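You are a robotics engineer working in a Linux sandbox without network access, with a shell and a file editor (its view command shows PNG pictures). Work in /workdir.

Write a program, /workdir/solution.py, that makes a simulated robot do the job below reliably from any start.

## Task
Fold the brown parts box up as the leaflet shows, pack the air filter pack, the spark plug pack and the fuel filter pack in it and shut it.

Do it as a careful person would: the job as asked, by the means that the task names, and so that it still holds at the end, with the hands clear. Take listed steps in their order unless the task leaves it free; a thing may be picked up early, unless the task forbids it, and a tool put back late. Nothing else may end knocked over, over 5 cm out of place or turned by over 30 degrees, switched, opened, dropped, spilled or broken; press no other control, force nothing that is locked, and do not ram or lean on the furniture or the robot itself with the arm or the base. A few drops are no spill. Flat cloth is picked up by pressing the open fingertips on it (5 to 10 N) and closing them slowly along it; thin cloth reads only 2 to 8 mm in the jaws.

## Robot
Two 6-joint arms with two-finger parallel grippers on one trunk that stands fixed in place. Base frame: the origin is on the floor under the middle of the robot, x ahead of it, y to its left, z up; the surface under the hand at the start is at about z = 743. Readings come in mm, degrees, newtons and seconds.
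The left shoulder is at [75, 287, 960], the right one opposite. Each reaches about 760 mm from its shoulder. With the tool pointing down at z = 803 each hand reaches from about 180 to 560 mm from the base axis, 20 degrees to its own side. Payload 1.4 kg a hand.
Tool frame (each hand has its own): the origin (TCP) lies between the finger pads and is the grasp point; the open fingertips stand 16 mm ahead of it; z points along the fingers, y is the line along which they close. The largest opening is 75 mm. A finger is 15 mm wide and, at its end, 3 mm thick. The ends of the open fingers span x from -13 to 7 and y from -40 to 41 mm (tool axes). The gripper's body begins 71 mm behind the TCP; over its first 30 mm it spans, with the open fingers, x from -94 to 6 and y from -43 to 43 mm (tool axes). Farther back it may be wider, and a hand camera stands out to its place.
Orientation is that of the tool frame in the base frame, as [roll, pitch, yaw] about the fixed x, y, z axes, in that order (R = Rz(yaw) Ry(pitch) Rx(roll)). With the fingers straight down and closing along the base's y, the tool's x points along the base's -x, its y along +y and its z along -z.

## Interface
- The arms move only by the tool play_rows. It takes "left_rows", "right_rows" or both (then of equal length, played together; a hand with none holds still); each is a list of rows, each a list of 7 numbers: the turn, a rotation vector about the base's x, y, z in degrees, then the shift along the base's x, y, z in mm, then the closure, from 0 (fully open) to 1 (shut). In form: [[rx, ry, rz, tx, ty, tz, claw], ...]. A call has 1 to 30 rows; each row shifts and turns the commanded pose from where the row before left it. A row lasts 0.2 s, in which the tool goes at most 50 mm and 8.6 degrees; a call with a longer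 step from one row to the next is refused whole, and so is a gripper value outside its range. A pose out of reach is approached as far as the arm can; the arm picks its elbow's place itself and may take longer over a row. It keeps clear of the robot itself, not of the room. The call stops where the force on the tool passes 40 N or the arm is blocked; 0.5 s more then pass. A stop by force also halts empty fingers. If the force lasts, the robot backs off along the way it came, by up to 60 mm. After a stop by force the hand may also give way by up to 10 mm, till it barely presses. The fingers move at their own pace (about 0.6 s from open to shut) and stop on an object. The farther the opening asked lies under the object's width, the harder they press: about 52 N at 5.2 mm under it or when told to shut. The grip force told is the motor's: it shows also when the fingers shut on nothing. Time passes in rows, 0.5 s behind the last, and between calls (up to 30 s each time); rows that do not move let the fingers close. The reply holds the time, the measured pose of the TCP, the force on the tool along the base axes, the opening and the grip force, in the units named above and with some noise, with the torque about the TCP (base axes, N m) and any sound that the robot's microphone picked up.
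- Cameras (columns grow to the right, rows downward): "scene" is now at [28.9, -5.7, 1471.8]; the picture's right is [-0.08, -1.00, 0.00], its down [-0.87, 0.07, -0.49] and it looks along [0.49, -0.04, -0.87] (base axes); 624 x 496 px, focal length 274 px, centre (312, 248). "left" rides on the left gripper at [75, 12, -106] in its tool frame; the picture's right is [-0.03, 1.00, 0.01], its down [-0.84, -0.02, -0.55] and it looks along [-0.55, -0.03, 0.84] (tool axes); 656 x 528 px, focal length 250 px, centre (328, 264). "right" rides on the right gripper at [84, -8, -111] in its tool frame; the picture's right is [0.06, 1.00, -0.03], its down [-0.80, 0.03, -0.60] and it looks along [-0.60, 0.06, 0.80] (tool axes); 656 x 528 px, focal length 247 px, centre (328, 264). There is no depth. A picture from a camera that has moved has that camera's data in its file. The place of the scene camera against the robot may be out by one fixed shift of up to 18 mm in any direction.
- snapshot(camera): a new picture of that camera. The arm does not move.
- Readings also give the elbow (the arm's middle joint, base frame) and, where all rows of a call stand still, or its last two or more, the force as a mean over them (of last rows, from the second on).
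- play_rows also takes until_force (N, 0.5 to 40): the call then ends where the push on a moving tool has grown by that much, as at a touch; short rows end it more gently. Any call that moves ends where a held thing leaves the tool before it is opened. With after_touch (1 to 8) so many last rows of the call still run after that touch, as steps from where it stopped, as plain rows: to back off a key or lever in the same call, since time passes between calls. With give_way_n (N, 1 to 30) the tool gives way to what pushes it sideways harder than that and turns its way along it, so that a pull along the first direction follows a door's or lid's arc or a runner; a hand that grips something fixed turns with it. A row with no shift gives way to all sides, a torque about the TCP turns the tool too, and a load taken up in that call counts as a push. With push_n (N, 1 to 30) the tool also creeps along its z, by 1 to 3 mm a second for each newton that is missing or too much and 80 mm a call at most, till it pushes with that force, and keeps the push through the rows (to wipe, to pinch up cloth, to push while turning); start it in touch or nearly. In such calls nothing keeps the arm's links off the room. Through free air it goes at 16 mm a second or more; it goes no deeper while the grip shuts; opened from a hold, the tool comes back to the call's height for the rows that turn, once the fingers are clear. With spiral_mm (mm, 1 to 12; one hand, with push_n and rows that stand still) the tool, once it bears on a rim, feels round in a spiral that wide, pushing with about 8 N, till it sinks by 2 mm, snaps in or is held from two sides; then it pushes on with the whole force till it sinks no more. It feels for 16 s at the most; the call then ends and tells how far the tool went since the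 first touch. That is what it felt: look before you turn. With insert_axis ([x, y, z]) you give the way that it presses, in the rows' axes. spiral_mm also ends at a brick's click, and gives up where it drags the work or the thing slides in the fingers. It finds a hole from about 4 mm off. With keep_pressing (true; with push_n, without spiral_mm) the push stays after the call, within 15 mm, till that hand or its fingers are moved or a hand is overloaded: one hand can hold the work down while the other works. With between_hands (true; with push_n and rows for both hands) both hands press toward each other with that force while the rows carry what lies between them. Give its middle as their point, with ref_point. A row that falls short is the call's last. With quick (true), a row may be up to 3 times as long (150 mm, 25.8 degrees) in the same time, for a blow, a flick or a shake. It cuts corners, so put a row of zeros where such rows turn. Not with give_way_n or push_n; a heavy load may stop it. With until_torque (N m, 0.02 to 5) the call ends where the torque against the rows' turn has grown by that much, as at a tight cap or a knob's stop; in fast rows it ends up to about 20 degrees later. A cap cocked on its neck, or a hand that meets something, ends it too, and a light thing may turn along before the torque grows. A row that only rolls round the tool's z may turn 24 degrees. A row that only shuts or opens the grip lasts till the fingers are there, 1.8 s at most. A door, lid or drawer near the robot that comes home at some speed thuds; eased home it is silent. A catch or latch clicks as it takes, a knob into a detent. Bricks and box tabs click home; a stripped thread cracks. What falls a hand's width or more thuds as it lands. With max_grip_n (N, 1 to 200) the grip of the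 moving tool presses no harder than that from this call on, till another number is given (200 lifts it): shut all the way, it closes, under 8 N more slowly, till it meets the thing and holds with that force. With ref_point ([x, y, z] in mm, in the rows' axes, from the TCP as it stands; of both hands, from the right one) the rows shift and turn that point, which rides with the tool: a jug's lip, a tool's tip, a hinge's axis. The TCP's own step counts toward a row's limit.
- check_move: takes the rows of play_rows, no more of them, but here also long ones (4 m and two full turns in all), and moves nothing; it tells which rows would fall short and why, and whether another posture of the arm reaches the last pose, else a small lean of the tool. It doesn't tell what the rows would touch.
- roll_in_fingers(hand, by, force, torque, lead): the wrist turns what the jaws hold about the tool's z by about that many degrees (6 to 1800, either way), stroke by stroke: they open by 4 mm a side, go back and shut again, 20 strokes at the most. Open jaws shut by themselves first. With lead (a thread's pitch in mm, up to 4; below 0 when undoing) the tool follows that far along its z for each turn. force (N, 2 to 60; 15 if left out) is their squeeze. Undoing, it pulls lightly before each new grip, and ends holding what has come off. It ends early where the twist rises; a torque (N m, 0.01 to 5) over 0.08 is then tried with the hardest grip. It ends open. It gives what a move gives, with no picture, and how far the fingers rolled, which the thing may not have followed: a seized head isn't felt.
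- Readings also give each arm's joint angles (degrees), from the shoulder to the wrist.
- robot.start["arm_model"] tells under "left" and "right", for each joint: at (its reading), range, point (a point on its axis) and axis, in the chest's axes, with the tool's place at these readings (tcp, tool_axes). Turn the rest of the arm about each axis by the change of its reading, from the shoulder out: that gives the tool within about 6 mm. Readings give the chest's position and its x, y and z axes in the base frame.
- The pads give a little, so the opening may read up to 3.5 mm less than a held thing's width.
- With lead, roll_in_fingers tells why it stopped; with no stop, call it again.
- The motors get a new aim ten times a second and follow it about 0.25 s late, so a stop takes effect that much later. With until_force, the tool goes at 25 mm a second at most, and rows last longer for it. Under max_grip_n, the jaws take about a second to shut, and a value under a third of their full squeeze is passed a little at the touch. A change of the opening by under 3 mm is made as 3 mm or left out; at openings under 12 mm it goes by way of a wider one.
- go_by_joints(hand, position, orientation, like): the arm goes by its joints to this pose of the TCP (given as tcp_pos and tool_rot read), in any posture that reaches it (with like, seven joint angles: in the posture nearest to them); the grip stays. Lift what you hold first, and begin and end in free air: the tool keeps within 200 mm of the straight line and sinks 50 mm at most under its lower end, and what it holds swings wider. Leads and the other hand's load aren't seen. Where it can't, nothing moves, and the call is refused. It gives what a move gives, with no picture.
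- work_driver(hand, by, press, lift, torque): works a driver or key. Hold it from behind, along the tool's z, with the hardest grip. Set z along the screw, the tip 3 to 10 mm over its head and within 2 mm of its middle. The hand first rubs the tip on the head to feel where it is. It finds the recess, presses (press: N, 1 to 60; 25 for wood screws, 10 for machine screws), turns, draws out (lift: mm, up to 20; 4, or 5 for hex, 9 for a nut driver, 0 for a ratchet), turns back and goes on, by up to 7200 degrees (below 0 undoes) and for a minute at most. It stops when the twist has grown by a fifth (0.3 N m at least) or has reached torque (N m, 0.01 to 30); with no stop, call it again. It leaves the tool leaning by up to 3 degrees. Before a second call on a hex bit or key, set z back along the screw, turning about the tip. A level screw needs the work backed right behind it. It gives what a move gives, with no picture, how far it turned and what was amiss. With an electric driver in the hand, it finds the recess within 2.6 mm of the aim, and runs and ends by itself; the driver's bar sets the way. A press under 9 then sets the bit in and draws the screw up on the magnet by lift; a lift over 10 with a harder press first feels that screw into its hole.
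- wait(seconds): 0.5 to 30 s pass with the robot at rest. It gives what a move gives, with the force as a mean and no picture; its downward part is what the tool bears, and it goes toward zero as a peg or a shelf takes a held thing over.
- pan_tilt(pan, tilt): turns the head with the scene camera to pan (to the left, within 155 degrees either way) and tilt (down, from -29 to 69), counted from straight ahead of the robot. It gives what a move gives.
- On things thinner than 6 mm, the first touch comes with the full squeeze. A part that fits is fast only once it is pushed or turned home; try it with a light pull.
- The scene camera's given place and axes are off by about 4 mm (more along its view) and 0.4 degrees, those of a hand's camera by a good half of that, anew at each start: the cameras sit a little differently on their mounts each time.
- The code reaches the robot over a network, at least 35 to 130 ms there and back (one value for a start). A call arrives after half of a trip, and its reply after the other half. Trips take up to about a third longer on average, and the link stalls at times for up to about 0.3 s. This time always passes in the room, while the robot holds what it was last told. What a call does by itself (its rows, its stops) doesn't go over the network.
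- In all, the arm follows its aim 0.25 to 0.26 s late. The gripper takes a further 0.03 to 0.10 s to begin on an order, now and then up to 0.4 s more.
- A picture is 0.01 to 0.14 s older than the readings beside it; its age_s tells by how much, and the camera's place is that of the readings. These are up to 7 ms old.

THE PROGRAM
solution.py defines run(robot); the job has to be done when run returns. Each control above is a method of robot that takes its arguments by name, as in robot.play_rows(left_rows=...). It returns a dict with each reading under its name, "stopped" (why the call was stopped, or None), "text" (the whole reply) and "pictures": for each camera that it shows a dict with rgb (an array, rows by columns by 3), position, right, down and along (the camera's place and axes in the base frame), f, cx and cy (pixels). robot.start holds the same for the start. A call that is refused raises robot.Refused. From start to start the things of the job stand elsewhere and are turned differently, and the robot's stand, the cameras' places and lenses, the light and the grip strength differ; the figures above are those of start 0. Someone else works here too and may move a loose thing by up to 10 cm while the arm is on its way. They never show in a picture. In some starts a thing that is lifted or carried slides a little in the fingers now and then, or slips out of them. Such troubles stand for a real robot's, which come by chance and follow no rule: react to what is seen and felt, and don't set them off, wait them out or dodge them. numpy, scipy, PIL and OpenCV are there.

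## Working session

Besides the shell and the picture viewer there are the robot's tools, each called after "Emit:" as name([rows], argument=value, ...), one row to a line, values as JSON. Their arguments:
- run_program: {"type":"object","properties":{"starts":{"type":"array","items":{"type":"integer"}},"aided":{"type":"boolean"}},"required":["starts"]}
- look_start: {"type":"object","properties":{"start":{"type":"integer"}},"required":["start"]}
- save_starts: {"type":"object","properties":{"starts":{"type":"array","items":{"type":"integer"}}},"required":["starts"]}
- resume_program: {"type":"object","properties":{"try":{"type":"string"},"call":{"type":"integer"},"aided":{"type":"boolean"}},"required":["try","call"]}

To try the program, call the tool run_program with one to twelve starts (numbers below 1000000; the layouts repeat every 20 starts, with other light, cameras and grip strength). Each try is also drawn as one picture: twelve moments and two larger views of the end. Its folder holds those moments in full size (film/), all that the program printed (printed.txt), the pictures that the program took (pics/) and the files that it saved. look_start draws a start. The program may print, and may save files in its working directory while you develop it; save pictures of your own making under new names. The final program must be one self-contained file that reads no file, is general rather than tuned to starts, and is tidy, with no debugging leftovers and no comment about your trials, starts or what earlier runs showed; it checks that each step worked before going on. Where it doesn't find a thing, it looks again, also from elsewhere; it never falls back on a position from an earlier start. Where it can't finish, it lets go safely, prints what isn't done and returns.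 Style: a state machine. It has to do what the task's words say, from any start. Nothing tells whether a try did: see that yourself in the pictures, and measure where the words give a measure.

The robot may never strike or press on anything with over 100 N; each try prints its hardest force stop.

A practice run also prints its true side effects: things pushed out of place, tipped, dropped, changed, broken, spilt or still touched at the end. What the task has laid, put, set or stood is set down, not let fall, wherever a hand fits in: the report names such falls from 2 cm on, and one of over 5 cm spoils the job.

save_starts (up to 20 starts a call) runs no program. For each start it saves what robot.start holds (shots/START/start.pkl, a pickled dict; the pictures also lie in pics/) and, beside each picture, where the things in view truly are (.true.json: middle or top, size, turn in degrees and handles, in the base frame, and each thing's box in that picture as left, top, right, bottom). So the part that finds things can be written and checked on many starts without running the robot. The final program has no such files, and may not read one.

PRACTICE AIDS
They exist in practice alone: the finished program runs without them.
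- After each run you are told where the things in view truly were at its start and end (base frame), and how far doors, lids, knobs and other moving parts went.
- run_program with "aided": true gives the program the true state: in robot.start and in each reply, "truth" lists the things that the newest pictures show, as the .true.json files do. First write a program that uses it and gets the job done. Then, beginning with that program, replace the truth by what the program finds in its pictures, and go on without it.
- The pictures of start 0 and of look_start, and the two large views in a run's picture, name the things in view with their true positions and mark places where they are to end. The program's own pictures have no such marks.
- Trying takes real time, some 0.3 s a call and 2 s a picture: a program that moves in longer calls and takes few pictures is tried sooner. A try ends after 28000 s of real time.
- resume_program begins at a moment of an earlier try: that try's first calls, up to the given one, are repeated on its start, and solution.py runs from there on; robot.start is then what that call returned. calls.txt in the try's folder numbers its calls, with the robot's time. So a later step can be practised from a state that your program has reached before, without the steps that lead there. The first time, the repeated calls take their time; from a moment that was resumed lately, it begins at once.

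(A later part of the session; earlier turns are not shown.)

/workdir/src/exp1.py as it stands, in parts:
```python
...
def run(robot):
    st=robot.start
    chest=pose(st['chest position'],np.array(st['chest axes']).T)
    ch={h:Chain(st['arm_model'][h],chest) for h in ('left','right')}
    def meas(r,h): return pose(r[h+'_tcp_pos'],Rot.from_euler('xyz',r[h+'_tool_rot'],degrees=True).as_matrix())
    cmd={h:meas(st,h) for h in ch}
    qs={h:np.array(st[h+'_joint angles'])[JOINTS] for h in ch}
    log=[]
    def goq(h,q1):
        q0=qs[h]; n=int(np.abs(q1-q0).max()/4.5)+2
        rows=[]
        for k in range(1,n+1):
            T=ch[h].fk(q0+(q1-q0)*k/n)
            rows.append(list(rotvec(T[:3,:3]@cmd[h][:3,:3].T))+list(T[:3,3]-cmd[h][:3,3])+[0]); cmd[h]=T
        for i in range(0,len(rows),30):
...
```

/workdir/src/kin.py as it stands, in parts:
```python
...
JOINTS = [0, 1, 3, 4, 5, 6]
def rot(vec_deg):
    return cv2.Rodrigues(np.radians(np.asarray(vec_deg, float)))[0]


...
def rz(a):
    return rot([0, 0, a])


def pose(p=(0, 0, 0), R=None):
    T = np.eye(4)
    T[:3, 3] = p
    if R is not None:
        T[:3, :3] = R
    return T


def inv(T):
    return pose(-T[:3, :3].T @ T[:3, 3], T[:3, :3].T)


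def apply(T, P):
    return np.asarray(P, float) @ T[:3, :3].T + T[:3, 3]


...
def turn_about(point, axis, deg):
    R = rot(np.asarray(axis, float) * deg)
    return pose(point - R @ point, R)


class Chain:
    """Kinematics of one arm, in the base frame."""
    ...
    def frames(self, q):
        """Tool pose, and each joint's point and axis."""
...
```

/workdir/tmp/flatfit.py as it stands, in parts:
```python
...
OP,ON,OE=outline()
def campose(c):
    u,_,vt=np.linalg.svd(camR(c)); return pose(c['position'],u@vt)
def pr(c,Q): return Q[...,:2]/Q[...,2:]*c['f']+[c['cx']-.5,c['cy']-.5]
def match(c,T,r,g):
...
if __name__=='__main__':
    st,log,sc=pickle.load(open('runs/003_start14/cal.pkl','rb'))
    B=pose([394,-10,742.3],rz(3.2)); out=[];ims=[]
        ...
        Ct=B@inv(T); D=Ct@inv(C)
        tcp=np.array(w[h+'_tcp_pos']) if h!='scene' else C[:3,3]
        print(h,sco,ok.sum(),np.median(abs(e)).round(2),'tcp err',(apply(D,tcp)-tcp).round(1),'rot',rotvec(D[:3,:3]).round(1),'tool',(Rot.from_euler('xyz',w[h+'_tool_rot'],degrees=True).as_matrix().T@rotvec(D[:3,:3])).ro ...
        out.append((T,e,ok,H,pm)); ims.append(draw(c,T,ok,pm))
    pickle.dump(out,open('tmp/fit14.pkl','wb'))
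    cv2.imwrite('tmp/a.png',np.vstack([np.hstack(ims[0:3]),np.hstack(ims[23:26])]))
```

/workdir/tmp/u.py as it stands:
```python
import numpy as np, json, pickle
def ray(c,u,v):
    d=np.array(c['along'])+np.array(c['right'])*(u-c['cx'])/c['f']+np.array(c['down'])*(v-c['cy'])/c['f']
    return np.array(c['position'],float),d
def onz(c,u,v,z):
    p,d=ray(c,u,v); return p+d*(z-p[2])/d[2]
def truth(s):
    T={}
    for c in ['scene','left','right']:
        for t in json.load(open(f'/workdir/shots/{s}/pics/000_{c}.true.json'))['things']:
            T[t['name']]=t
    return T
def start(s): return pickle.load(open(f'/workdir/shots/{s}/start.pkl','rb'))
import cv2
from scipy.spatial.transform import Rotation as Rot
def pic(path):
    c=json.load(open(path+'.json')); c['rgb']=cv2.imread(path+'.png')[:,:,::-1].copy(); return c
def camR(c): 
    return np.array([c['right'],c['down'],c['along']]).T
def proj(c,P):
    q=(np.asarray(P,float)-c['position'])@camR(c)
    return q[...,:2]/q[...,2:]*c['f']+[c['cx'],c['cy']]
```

View /workdir/tmp/a.png

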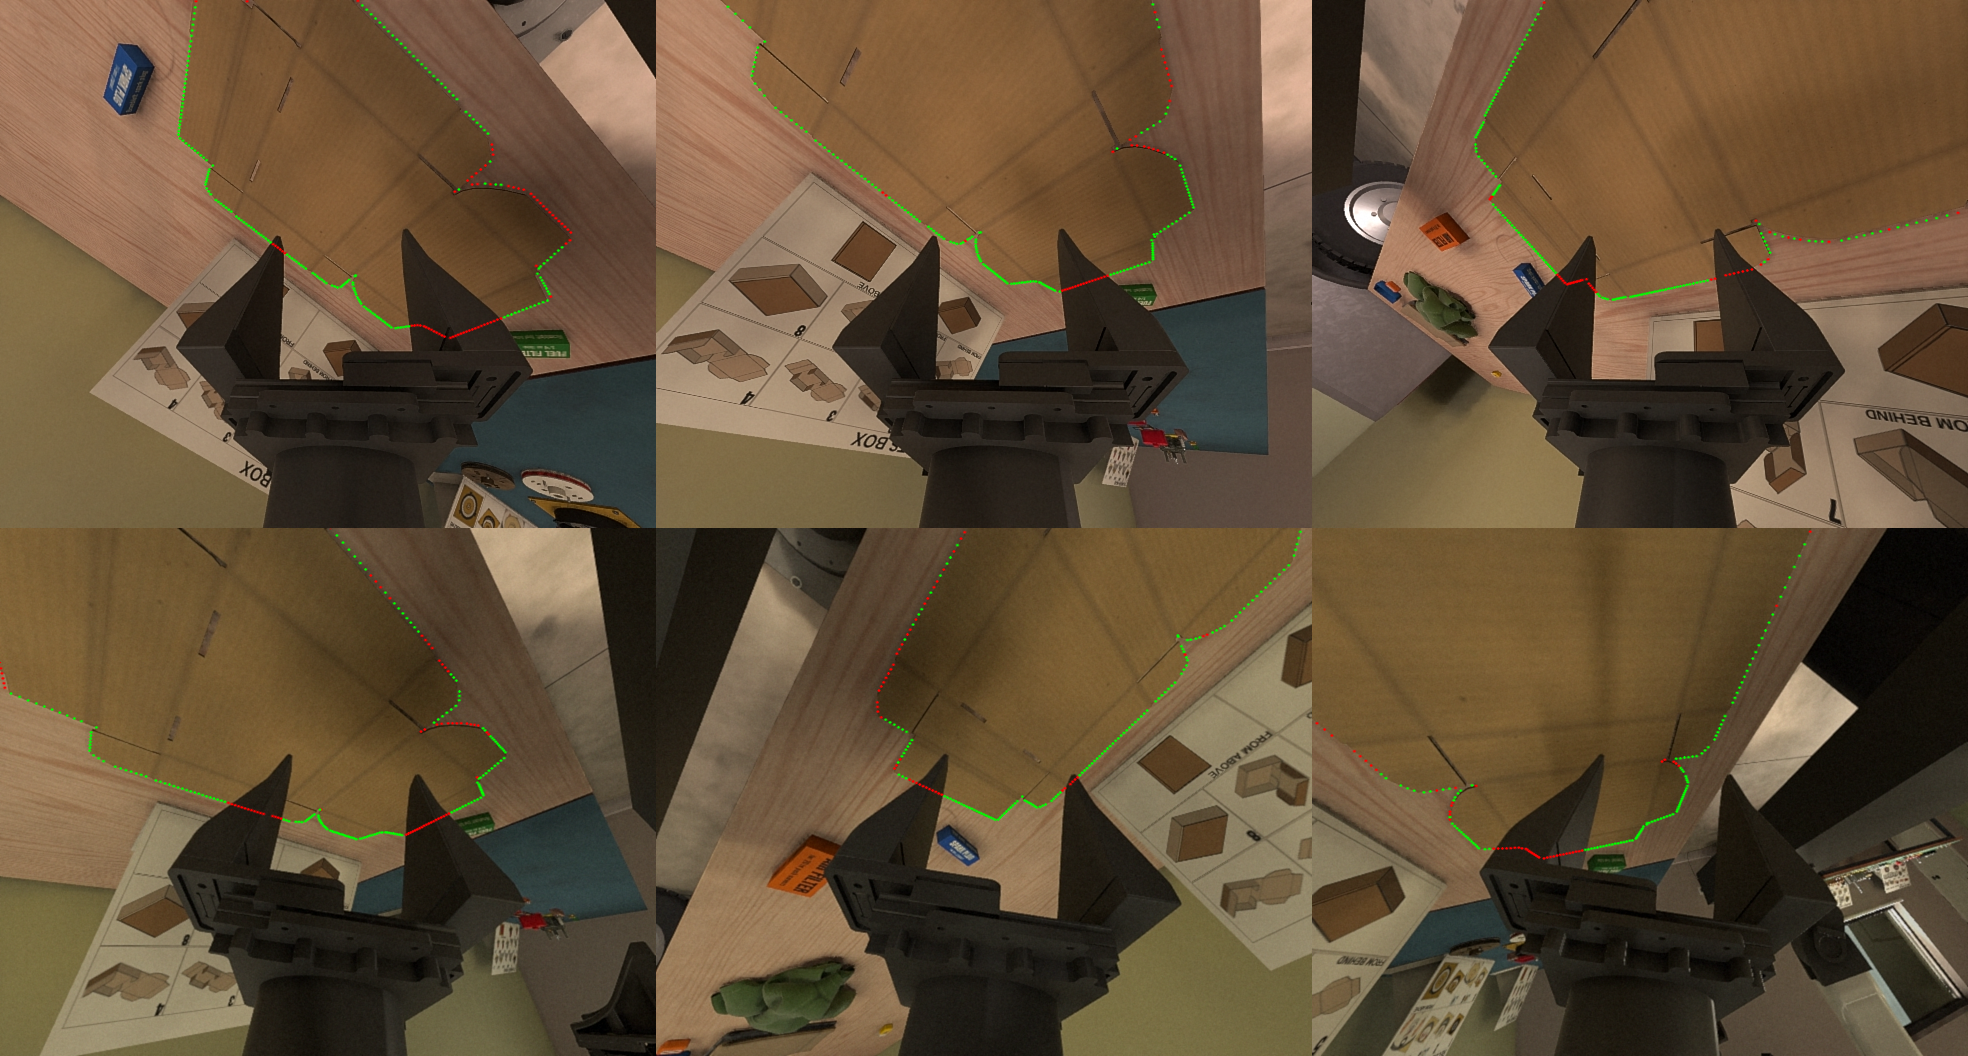

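```bash
cd /workdir; cat > tmp/ba.py <<'EOF'
import sys; sys.path.insert(0,'/workdir/tmp')
from flatfit import *
from scipy.optimize import least_squares
np.set_printoptions(suppress=True,linewidth=200)
st,log,sc=pickle.load(open('runs/003_start14/cal.pkl','rb')); F=pickle.load(open('tmp/fit14.pkl','rb'))
chest=pose(st['chest position'],np.array(st['chest axes']).T)
ch={h:Chain(st['arm_model'][h],chest) for h in ('left','right')}
edges=sorted({(n.rstrip('+-').replace('fear','ear').replace('bear','ear'),i) for n,i in OE})
eidx=np.array([edges.index((n.rstrip('+-').replace('fear','ear').replace('bear','ear'),i)) for n,i in OE])
D=[];prev={}
for k,(h,q,w,c) in enumerate(log):
    qm=np.array(w[h+'_joint angles'])[JOINTS]
    M=pose(w[h+'_tcp_pos'],Rot.from_euler('xyz',w[h+'_tool_rot'],degrees=True).as_matrix())
    T,pts,ax=ch[h].frames(qm)
    # gravity torque, crude masses
    cm=[(pts[1]+pts[2])/2,(pts[2]+pts[3])/2,pts[3],pts[4],apply(T,[-35,0,-100])]; ms=[1.4,1.0,.4,.4,.9]; first=[1,2,3,4,5]
    tau=np.array([sum(np.cross((p-pts[j])/1000,[0,0,-9.8*m])@ax[j] for p,m,f in zip(cm,ms,first) if j<=f) for j in range(6)])
    dq=np.sign(q-prev.get(h,q)); prev[h]=q
    D.append(dict(h=h,qm=qm,M=M,mount=inv(M)@campose(c),tau=tau,dq=dq,c=c,pts=pts,ax=ax,pm=F[k][4],ok=F[k][2],good=(np.abs(F[k][1])<.7).mean()>.65,g=cv2.GaussianBlur(np.log(c['rgb'][...,:2].astype(np.float32).mean(2)+5),(0,0),.7)))
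NP=31
def camT(x,d):
    a=x[4:4+NP] if d['h']=='left' else x[4+NP:4+2*NP]
    dq=a[:6]+a[6:12]*d['tau']+a[12:18]*d['dq']+a[25:31]*np.tanh(d['tau']/.1)
    T=np.eye(4)
    for j in range(6): T=T@turn_about(d['pts'][j],d['ax'][j],dq[j])
    C=T@d['M']@d['mount']@pose(a[18:21],rot(a[21:24]))
    return inv(C)@pose(x[:3],rz(x[3])),1+a[24]/100,T
def res(x,sig,each=False):
    out=[]
    for d in D:
        if not d['good']: continue
        T,fs,_=camT(x,d); P,m,n=d['pm']; ok=d['ok']
        Q=apply(T,P[ok]+ON[ok]*x[4+2*NP:][eidx[ok]][:,None]); Q[:,:2]*=fs
        out.append(((pr(d['c'],Q)-m[ok])*n[ok]).sum(1))
    if each: return out
    e=np.concatenate(out); e=np.sign(e)*np.sqrt(np.log1p((e/.6)**2))*.6
    return np.r_[e,(x-x0)/sig*.8]
x0=np.r_[394,-10,742.3,3.2,np.zeros(2*NP+len(edges))]
def sigs(flex,lash,gl): return np.r_[.3,.3,.3,.3,np.tile(np.r_[[3]*6,[flex]*6,[lash]*6,[2]*3,[.3]*3,1,[gl]*6],2),[1]*len(edges)]
x=x0.copy()
for name,s in (('offs',sigs(1e-3,1e-3,1e-3)),('offs',sigs(1e-3,1e-3,1e-3)),('flex',sigs(.5,1e-3,1e-3)),('flex+gl',sigs(.5,1e-3,.5)),('all',sigs(.5,.5,.5))):
    x=least_squares(res,x,args=(s,),x_scale=s,max_nfev=15).x
    r=res(x,s,True); print(name,np.median(np.abs(np.concatenate(r))).round(3),np.round([np.median(abs(e)) for e in r],1))
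    for a in (x[4:4+NP],x[4+NP:4+2*NP]): print('  off',a[:6].round(2),'flex',a[6:12].round(2),'lash',a[12:18].round(2),'gl',a[25:31].round(2),'cam',a[18:25].round(2))
    print('  box',x[:4].round(2))
    for d in D:
        P,m,n,ok=match(d['c'],camT(x,d)[0],4,d['g']); d['pm']=(P,m,n); d['ok']=ok; d['good']=True
print({e:round(float(v),1) for e,v in zip(edges,x[4+2*NP:])})
print(np.array([d['tau'] for d in D]).round(1)[::6])
EOF
time python3 tmp/ba.py
```

```text
offs 0.5 [0.7 0.4 0.7 0.6 0.3 0.5 0.4 0.5 0.5 0.6 0.2 0.3 0.5 0.7 0.2 0.3 0.5 0.2 0.7 0.2 0.6 0.3 0.7 0.6 0.7 1.5 0.6 0.6 0.6 0.3 1.  0.3 0.3 1.4 0.4 0.6 0.4 0.7 0.7 0.5 1. ]
  off [ 0.72  0.39  0.19 -1.22  2.22 -2.32] flex [-0.  0.  0.  0. -0.  0.] lash [-0. -0. -0. -0.  0. -0.] gl [-0.  0.  0.  0. -0.  0.] cam [-4.41  0.08 -2.84 -0.17  0.14  0.44 -0.71]
  off [ 0.44  0.08  1.28 -2.87  0.51 -0.8 ] flex [ 0.  0. -0. -0.  0.  0.] lash [-0.  0. -0. -0. -0. -0.] gl [-0.  0.  0.  0.  0.  0.] cam [-2.97  2.48 -5.27 -0.05  0.21  0.25 -0.66]
  box [394.65  -8.3  741.19   3.39]
offs 0.478 [0.6 0.4 0.6 0.6 0.3 0.6 0.4 0.5 0.4 0.5 0.6 0.3 0.3 0.4 0.8 0.2 0.3 0.5 0.3 0.8 0.2 0.6 0.3 0.7 0.5 0.6 1.6 0.6 0.9 0.6 0.4 1.1 0.3 0.3 1.3 0.4 0.5 0.6 0.3 0.4 0.7 0.5 1.1 0.3]
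  off [ 0.71  0.44  0.1  -1.15  2.22 -2.37] flex [-0.  0.  0.  0. -0.  0.] lash [-0. -0.  0. -0.  0.  0.] gl [ 0.  0.  0.  0. -0.  0.] cam [-4.39  0.21 -2.7  -0.15  0.14  0.44 -0.66]
  off [ 0.43  0.12  1.24 -2.87  0.52 -0.8 ] flex [-0.  0. -0. -0.  0.  0.] lash [-0.  0. -0. -0. -0. -0.] gl [0. 0. 0. 0. 0. 0.] cam [-3.26  2.34 -5.67 -0.1   0.24  0.29 -0.49]
  box [394.8   -8.27 741.24   3.36]
flex 0.463 [0.5 0.3 0.4 0.3 0.5 0.6 0.4 0.4 0.7 0.3 0.6 0.5 0.3 0.5 0.6 0.3 0.2 0.4 0.2 0.4 0.2 0.5 0.4 0.6 0.5 0.6 1.5 0.9 0.7 0.5 0.4 0.8 0.4 0.4 0.6 0.5 0.6 0.7 0.5 0.4 0.6 0.5 1.3 0.7]
  off [ 0.87 -0.41  1.21 -0.84  2.17 -2.48] flex [ 0.    0.04 -0.24  0.83  0.39  0.64] lash [-0. -0.  0. -0. -0.  0.] gl [-0. -0.  0.  0.  0.  0.] cam [-3.74 -2.45 -0.97 -0.27  0.13  0.45 -0.39]
  off [ 0.28 -1.31  2.17 -2.64  0.33 -0.77] flex [-0.    0.07 -0.11  0.42  0.81  0.3 ] lash [-0.  0. -0. -0. -0. -0.] gl [ 0. -0.  0.  0.  0.  0.] cam [-2.83  0.66 -5.16 -0.06  0.17  0.21  0.4 ]
  box [394.12  -9.06 741.42   3.1 ]
flex+gl 0.423 [0.6 0.3 0.5 0.4 0.4 0.3 0.5 0.4 0.8 0.5 0.4 0.4 0.4 0.4 0.6 0.2 0.3 0.4 0.2 0.4 0.2 0.2 0.4 0.4 0.4 0.8 1.  0.9 0.2 0.6 0.3 0.7 0.4 0.4 0.6 0.4 0.3 0.5 0.6 0.4 0.6 0.4 1.1 0.7]
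  off [ 0.85 -0.16  0.65 -0.76  2.21 -2.54] flex [-0.    0.03 -0.17  0.27 -0.35  0.03] lash [-0. -0.  0. -0. -0. -0.] gl [ 0.   -0.    0.02  0.17  0.14  0.32] cam [-3.9  -2.02 -0.33 -0.2   0.12  0.39 -0.66]
  off [ 0.22 -1.44  2.34 -2.42  0.28 -0.83] flex [-0.    0.08 -0.19  0.29 -0.1   0.01] lash [-0. -0. -0.  0. -0. -0.] gl [-0.   -0.04  0.06  0.13  0.23  0.12] cam [-2.57 -0.13 -5.16 -0.1   0.14  0.19  0.63]
  box [394.55  -9.21 741.39   3.09]
all 0.342 [0.5 0.2 0.3 0.3 0.2 0.2 0.2 0.2 0.3 0.6 0.2 0.2 0.2 0.3 0.2 0.2 0.2 0.3 0.6 0.3 0.3 0.2 0.5 0.4 0.3 0.8 0.6 0.4 0.4 0.5 0.4 0.5 0.3 0.5 0.4 0.6 0.5 0.4 0.8 0.5 0.4 0.6 0.6 0.6]
  off [ 0.84  0.16 -0.33 -0.8   2.22 -2.68] flex [ 0.    0.02 -0.01  0.21 -1.29  0.01] lash [-0.13  0.    0.   -0.02 -0.05 -0.01] gl [-0.    0.   -0.01  0.15  0.32  0.08] cam [-3.31 -1.43 -0.29 -0.24  0.08  0.32 -0.48]
  off [ 0.25 -1.01  1.22 -2.12  0.22 -0.79] flex [-0.    0.08 -0.09  0.16  0.55  0.02] lash [-0.15 -0.03 -0.03 -0.    0.03 -0.01] gl [-0.   -0.03  0.03  0.2   0.11  0.23] cam [-2.26  0.3  -3.09 -0.04  0.1   0.15  0.2 ]
  box [395.31  -8.73 741.57   3.03]
{('ear', 1): 0.5, ('ear', 2): 0.5, ('ear', 3): 0.3, ('flap', 0): -0.8, ('flap', 1): 0.5, ('flap', 2): -0.9, ('front', 1): 1.3, ('inner', 0): 1.0, ('inner', 1): -0.1, ('inner', 2): 0.3, ('lid', 0): 1.0, ('lid', 1): 1.0, ('lid', 2): 0.7, ('side', 1): 0.1, ('wing', 0): 0.7, ('wing', 1): -0.2, ('wing', 2): -1.1, ('wing', 3): -1.2, ('wing', 4): -1.1, ('wing', 5): -1.2}
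[[ 0.   7.2  5.8  0.5  0.2 -0. ]
 [ 0.  10.7  4.5 -0.5  0.3  0. ]
 [ 0.  11.4  5.3  0.2  0.2 -0. ]
 [ 0.   9.   5.4  0.3  0.2 -0. ]
 [ 0.   6.1  5.7  0.6  0.1 -0. ]
 [ 0.   8.9  5.6  0.2  0.  -0. ]
 [ 0.   6.1  5.4  0.1  0.1  0. ]
 [ 0.   9.9  5.1  0.1  0.  -0. ]]
real	0m40.529s
user	0m54.222s
sys	0m0.300s
```

```bash
cd /workdir; cat > tmp/tips.py <<'EOF'
import sys; sys.path.insert(0,'/workdir/tmp')
from flatfit import *
from scipy.optimize import least_squares
np.set_printoptions(suppress=True,linewidth=200,precision=1)
data=[];crops=[]
for s in range(20):
    st=start(s)
    for h in ('left','right'):
        c=st['pictures'][h]; M=pose(st[h+'_tcp_pos'],Rot.from_euler('xyz',st[h+'_tool_rot'],degrees=True).as_matrix())
        T=inv(campose(c))@M
        g=c['rgb'].astype(np.float32)[...,0]
        for sy in (-1,1):
            u,v=pr(c,apply(T,[0,39*sy,16])); u=int(u);v=int(v)
            w=g[v-20:v+25,u-20:u+21]
            bg=np.median(w[:6]); fg=np.percentile(w[-8:],15)
            if bg<1.7*fg or w[:8].min()<.65*bg: continue
            w4=cv2.resize(w,None,fx=4,fy=4,interpolation=cv2.INTER_CUBIC)
            m=w4<(bg+fg)/2
            n,lab=cv2.connectedComponents(m.astype(np.uint8)); l=np.bincount(lab[-4][lab[-4]>0]).argmax(); m=lab==l
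            ys,xs=np.nonzero(m); top=ys.min(); x=xs[ys<top+8].mean()
            data.append((c,T,sy*st[h+'_grip_width']/2,sy,np.array([(x+.5)/4-.5+u-20,top/4-.5+v-20])))
def res(x): return np.concatenate([pr(c,apply(T,[x[0],y+sy*x[1],x[2]]))-uv for c,T,y,sy,uv in data])
r=least_squares(res,[0,1,16],loss='soft_l1'); print(len(data),r.x,np.std(r.fun.reshape(-1,2),0))
r=least_squares(lambda x:res([x[0],x[1],16]),[0,1],loss='soft_l1'); print(r.x,np.std(r.fun.reshape(-1,2),0))
# top-down mosaics
tiles=[]
for s in range(20):
    st=start(s); c=st['pictures']['scene']; z=truth(s)['brown parts box']['centre'][2]
    y,x=np.meshgrid(np.arange(600,-600,-3.),np.arange(900,0,-3.))
    uv=pr(c,apply(inv(campose(c)),np.stack([x,y,0*x+z],-1))).astype(np.float32)
    im=cv2.remap(c['rgb'][:,:,::-1],uv[...,0],uv[...,1],cv2.INTER_LINEAR)
    for xx in (200,300,400,500): cv2.line(im,(195,(900-xx)//3),(205,(900-xx)//3),(0,0,255))
    for yy in (-300,300): cv2.circle(im,((600-yy)//3,280),536//3,(255,0,0))
    cv2.putText(im,str(s),(5,20),0,.7,(0,255,255),2); tiles.append(im)
cv2.imwrite('tmp/a.png',np.vstack([np.hstack(tiles[i:i+5]) for i in range(0,20,5)]))
EOF
python3 tmp/tips.py
```

```text
72 [-5.8  7.6 33.8] [3.  2.4]
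[5.1 1.8] [3.2 2.5]
```

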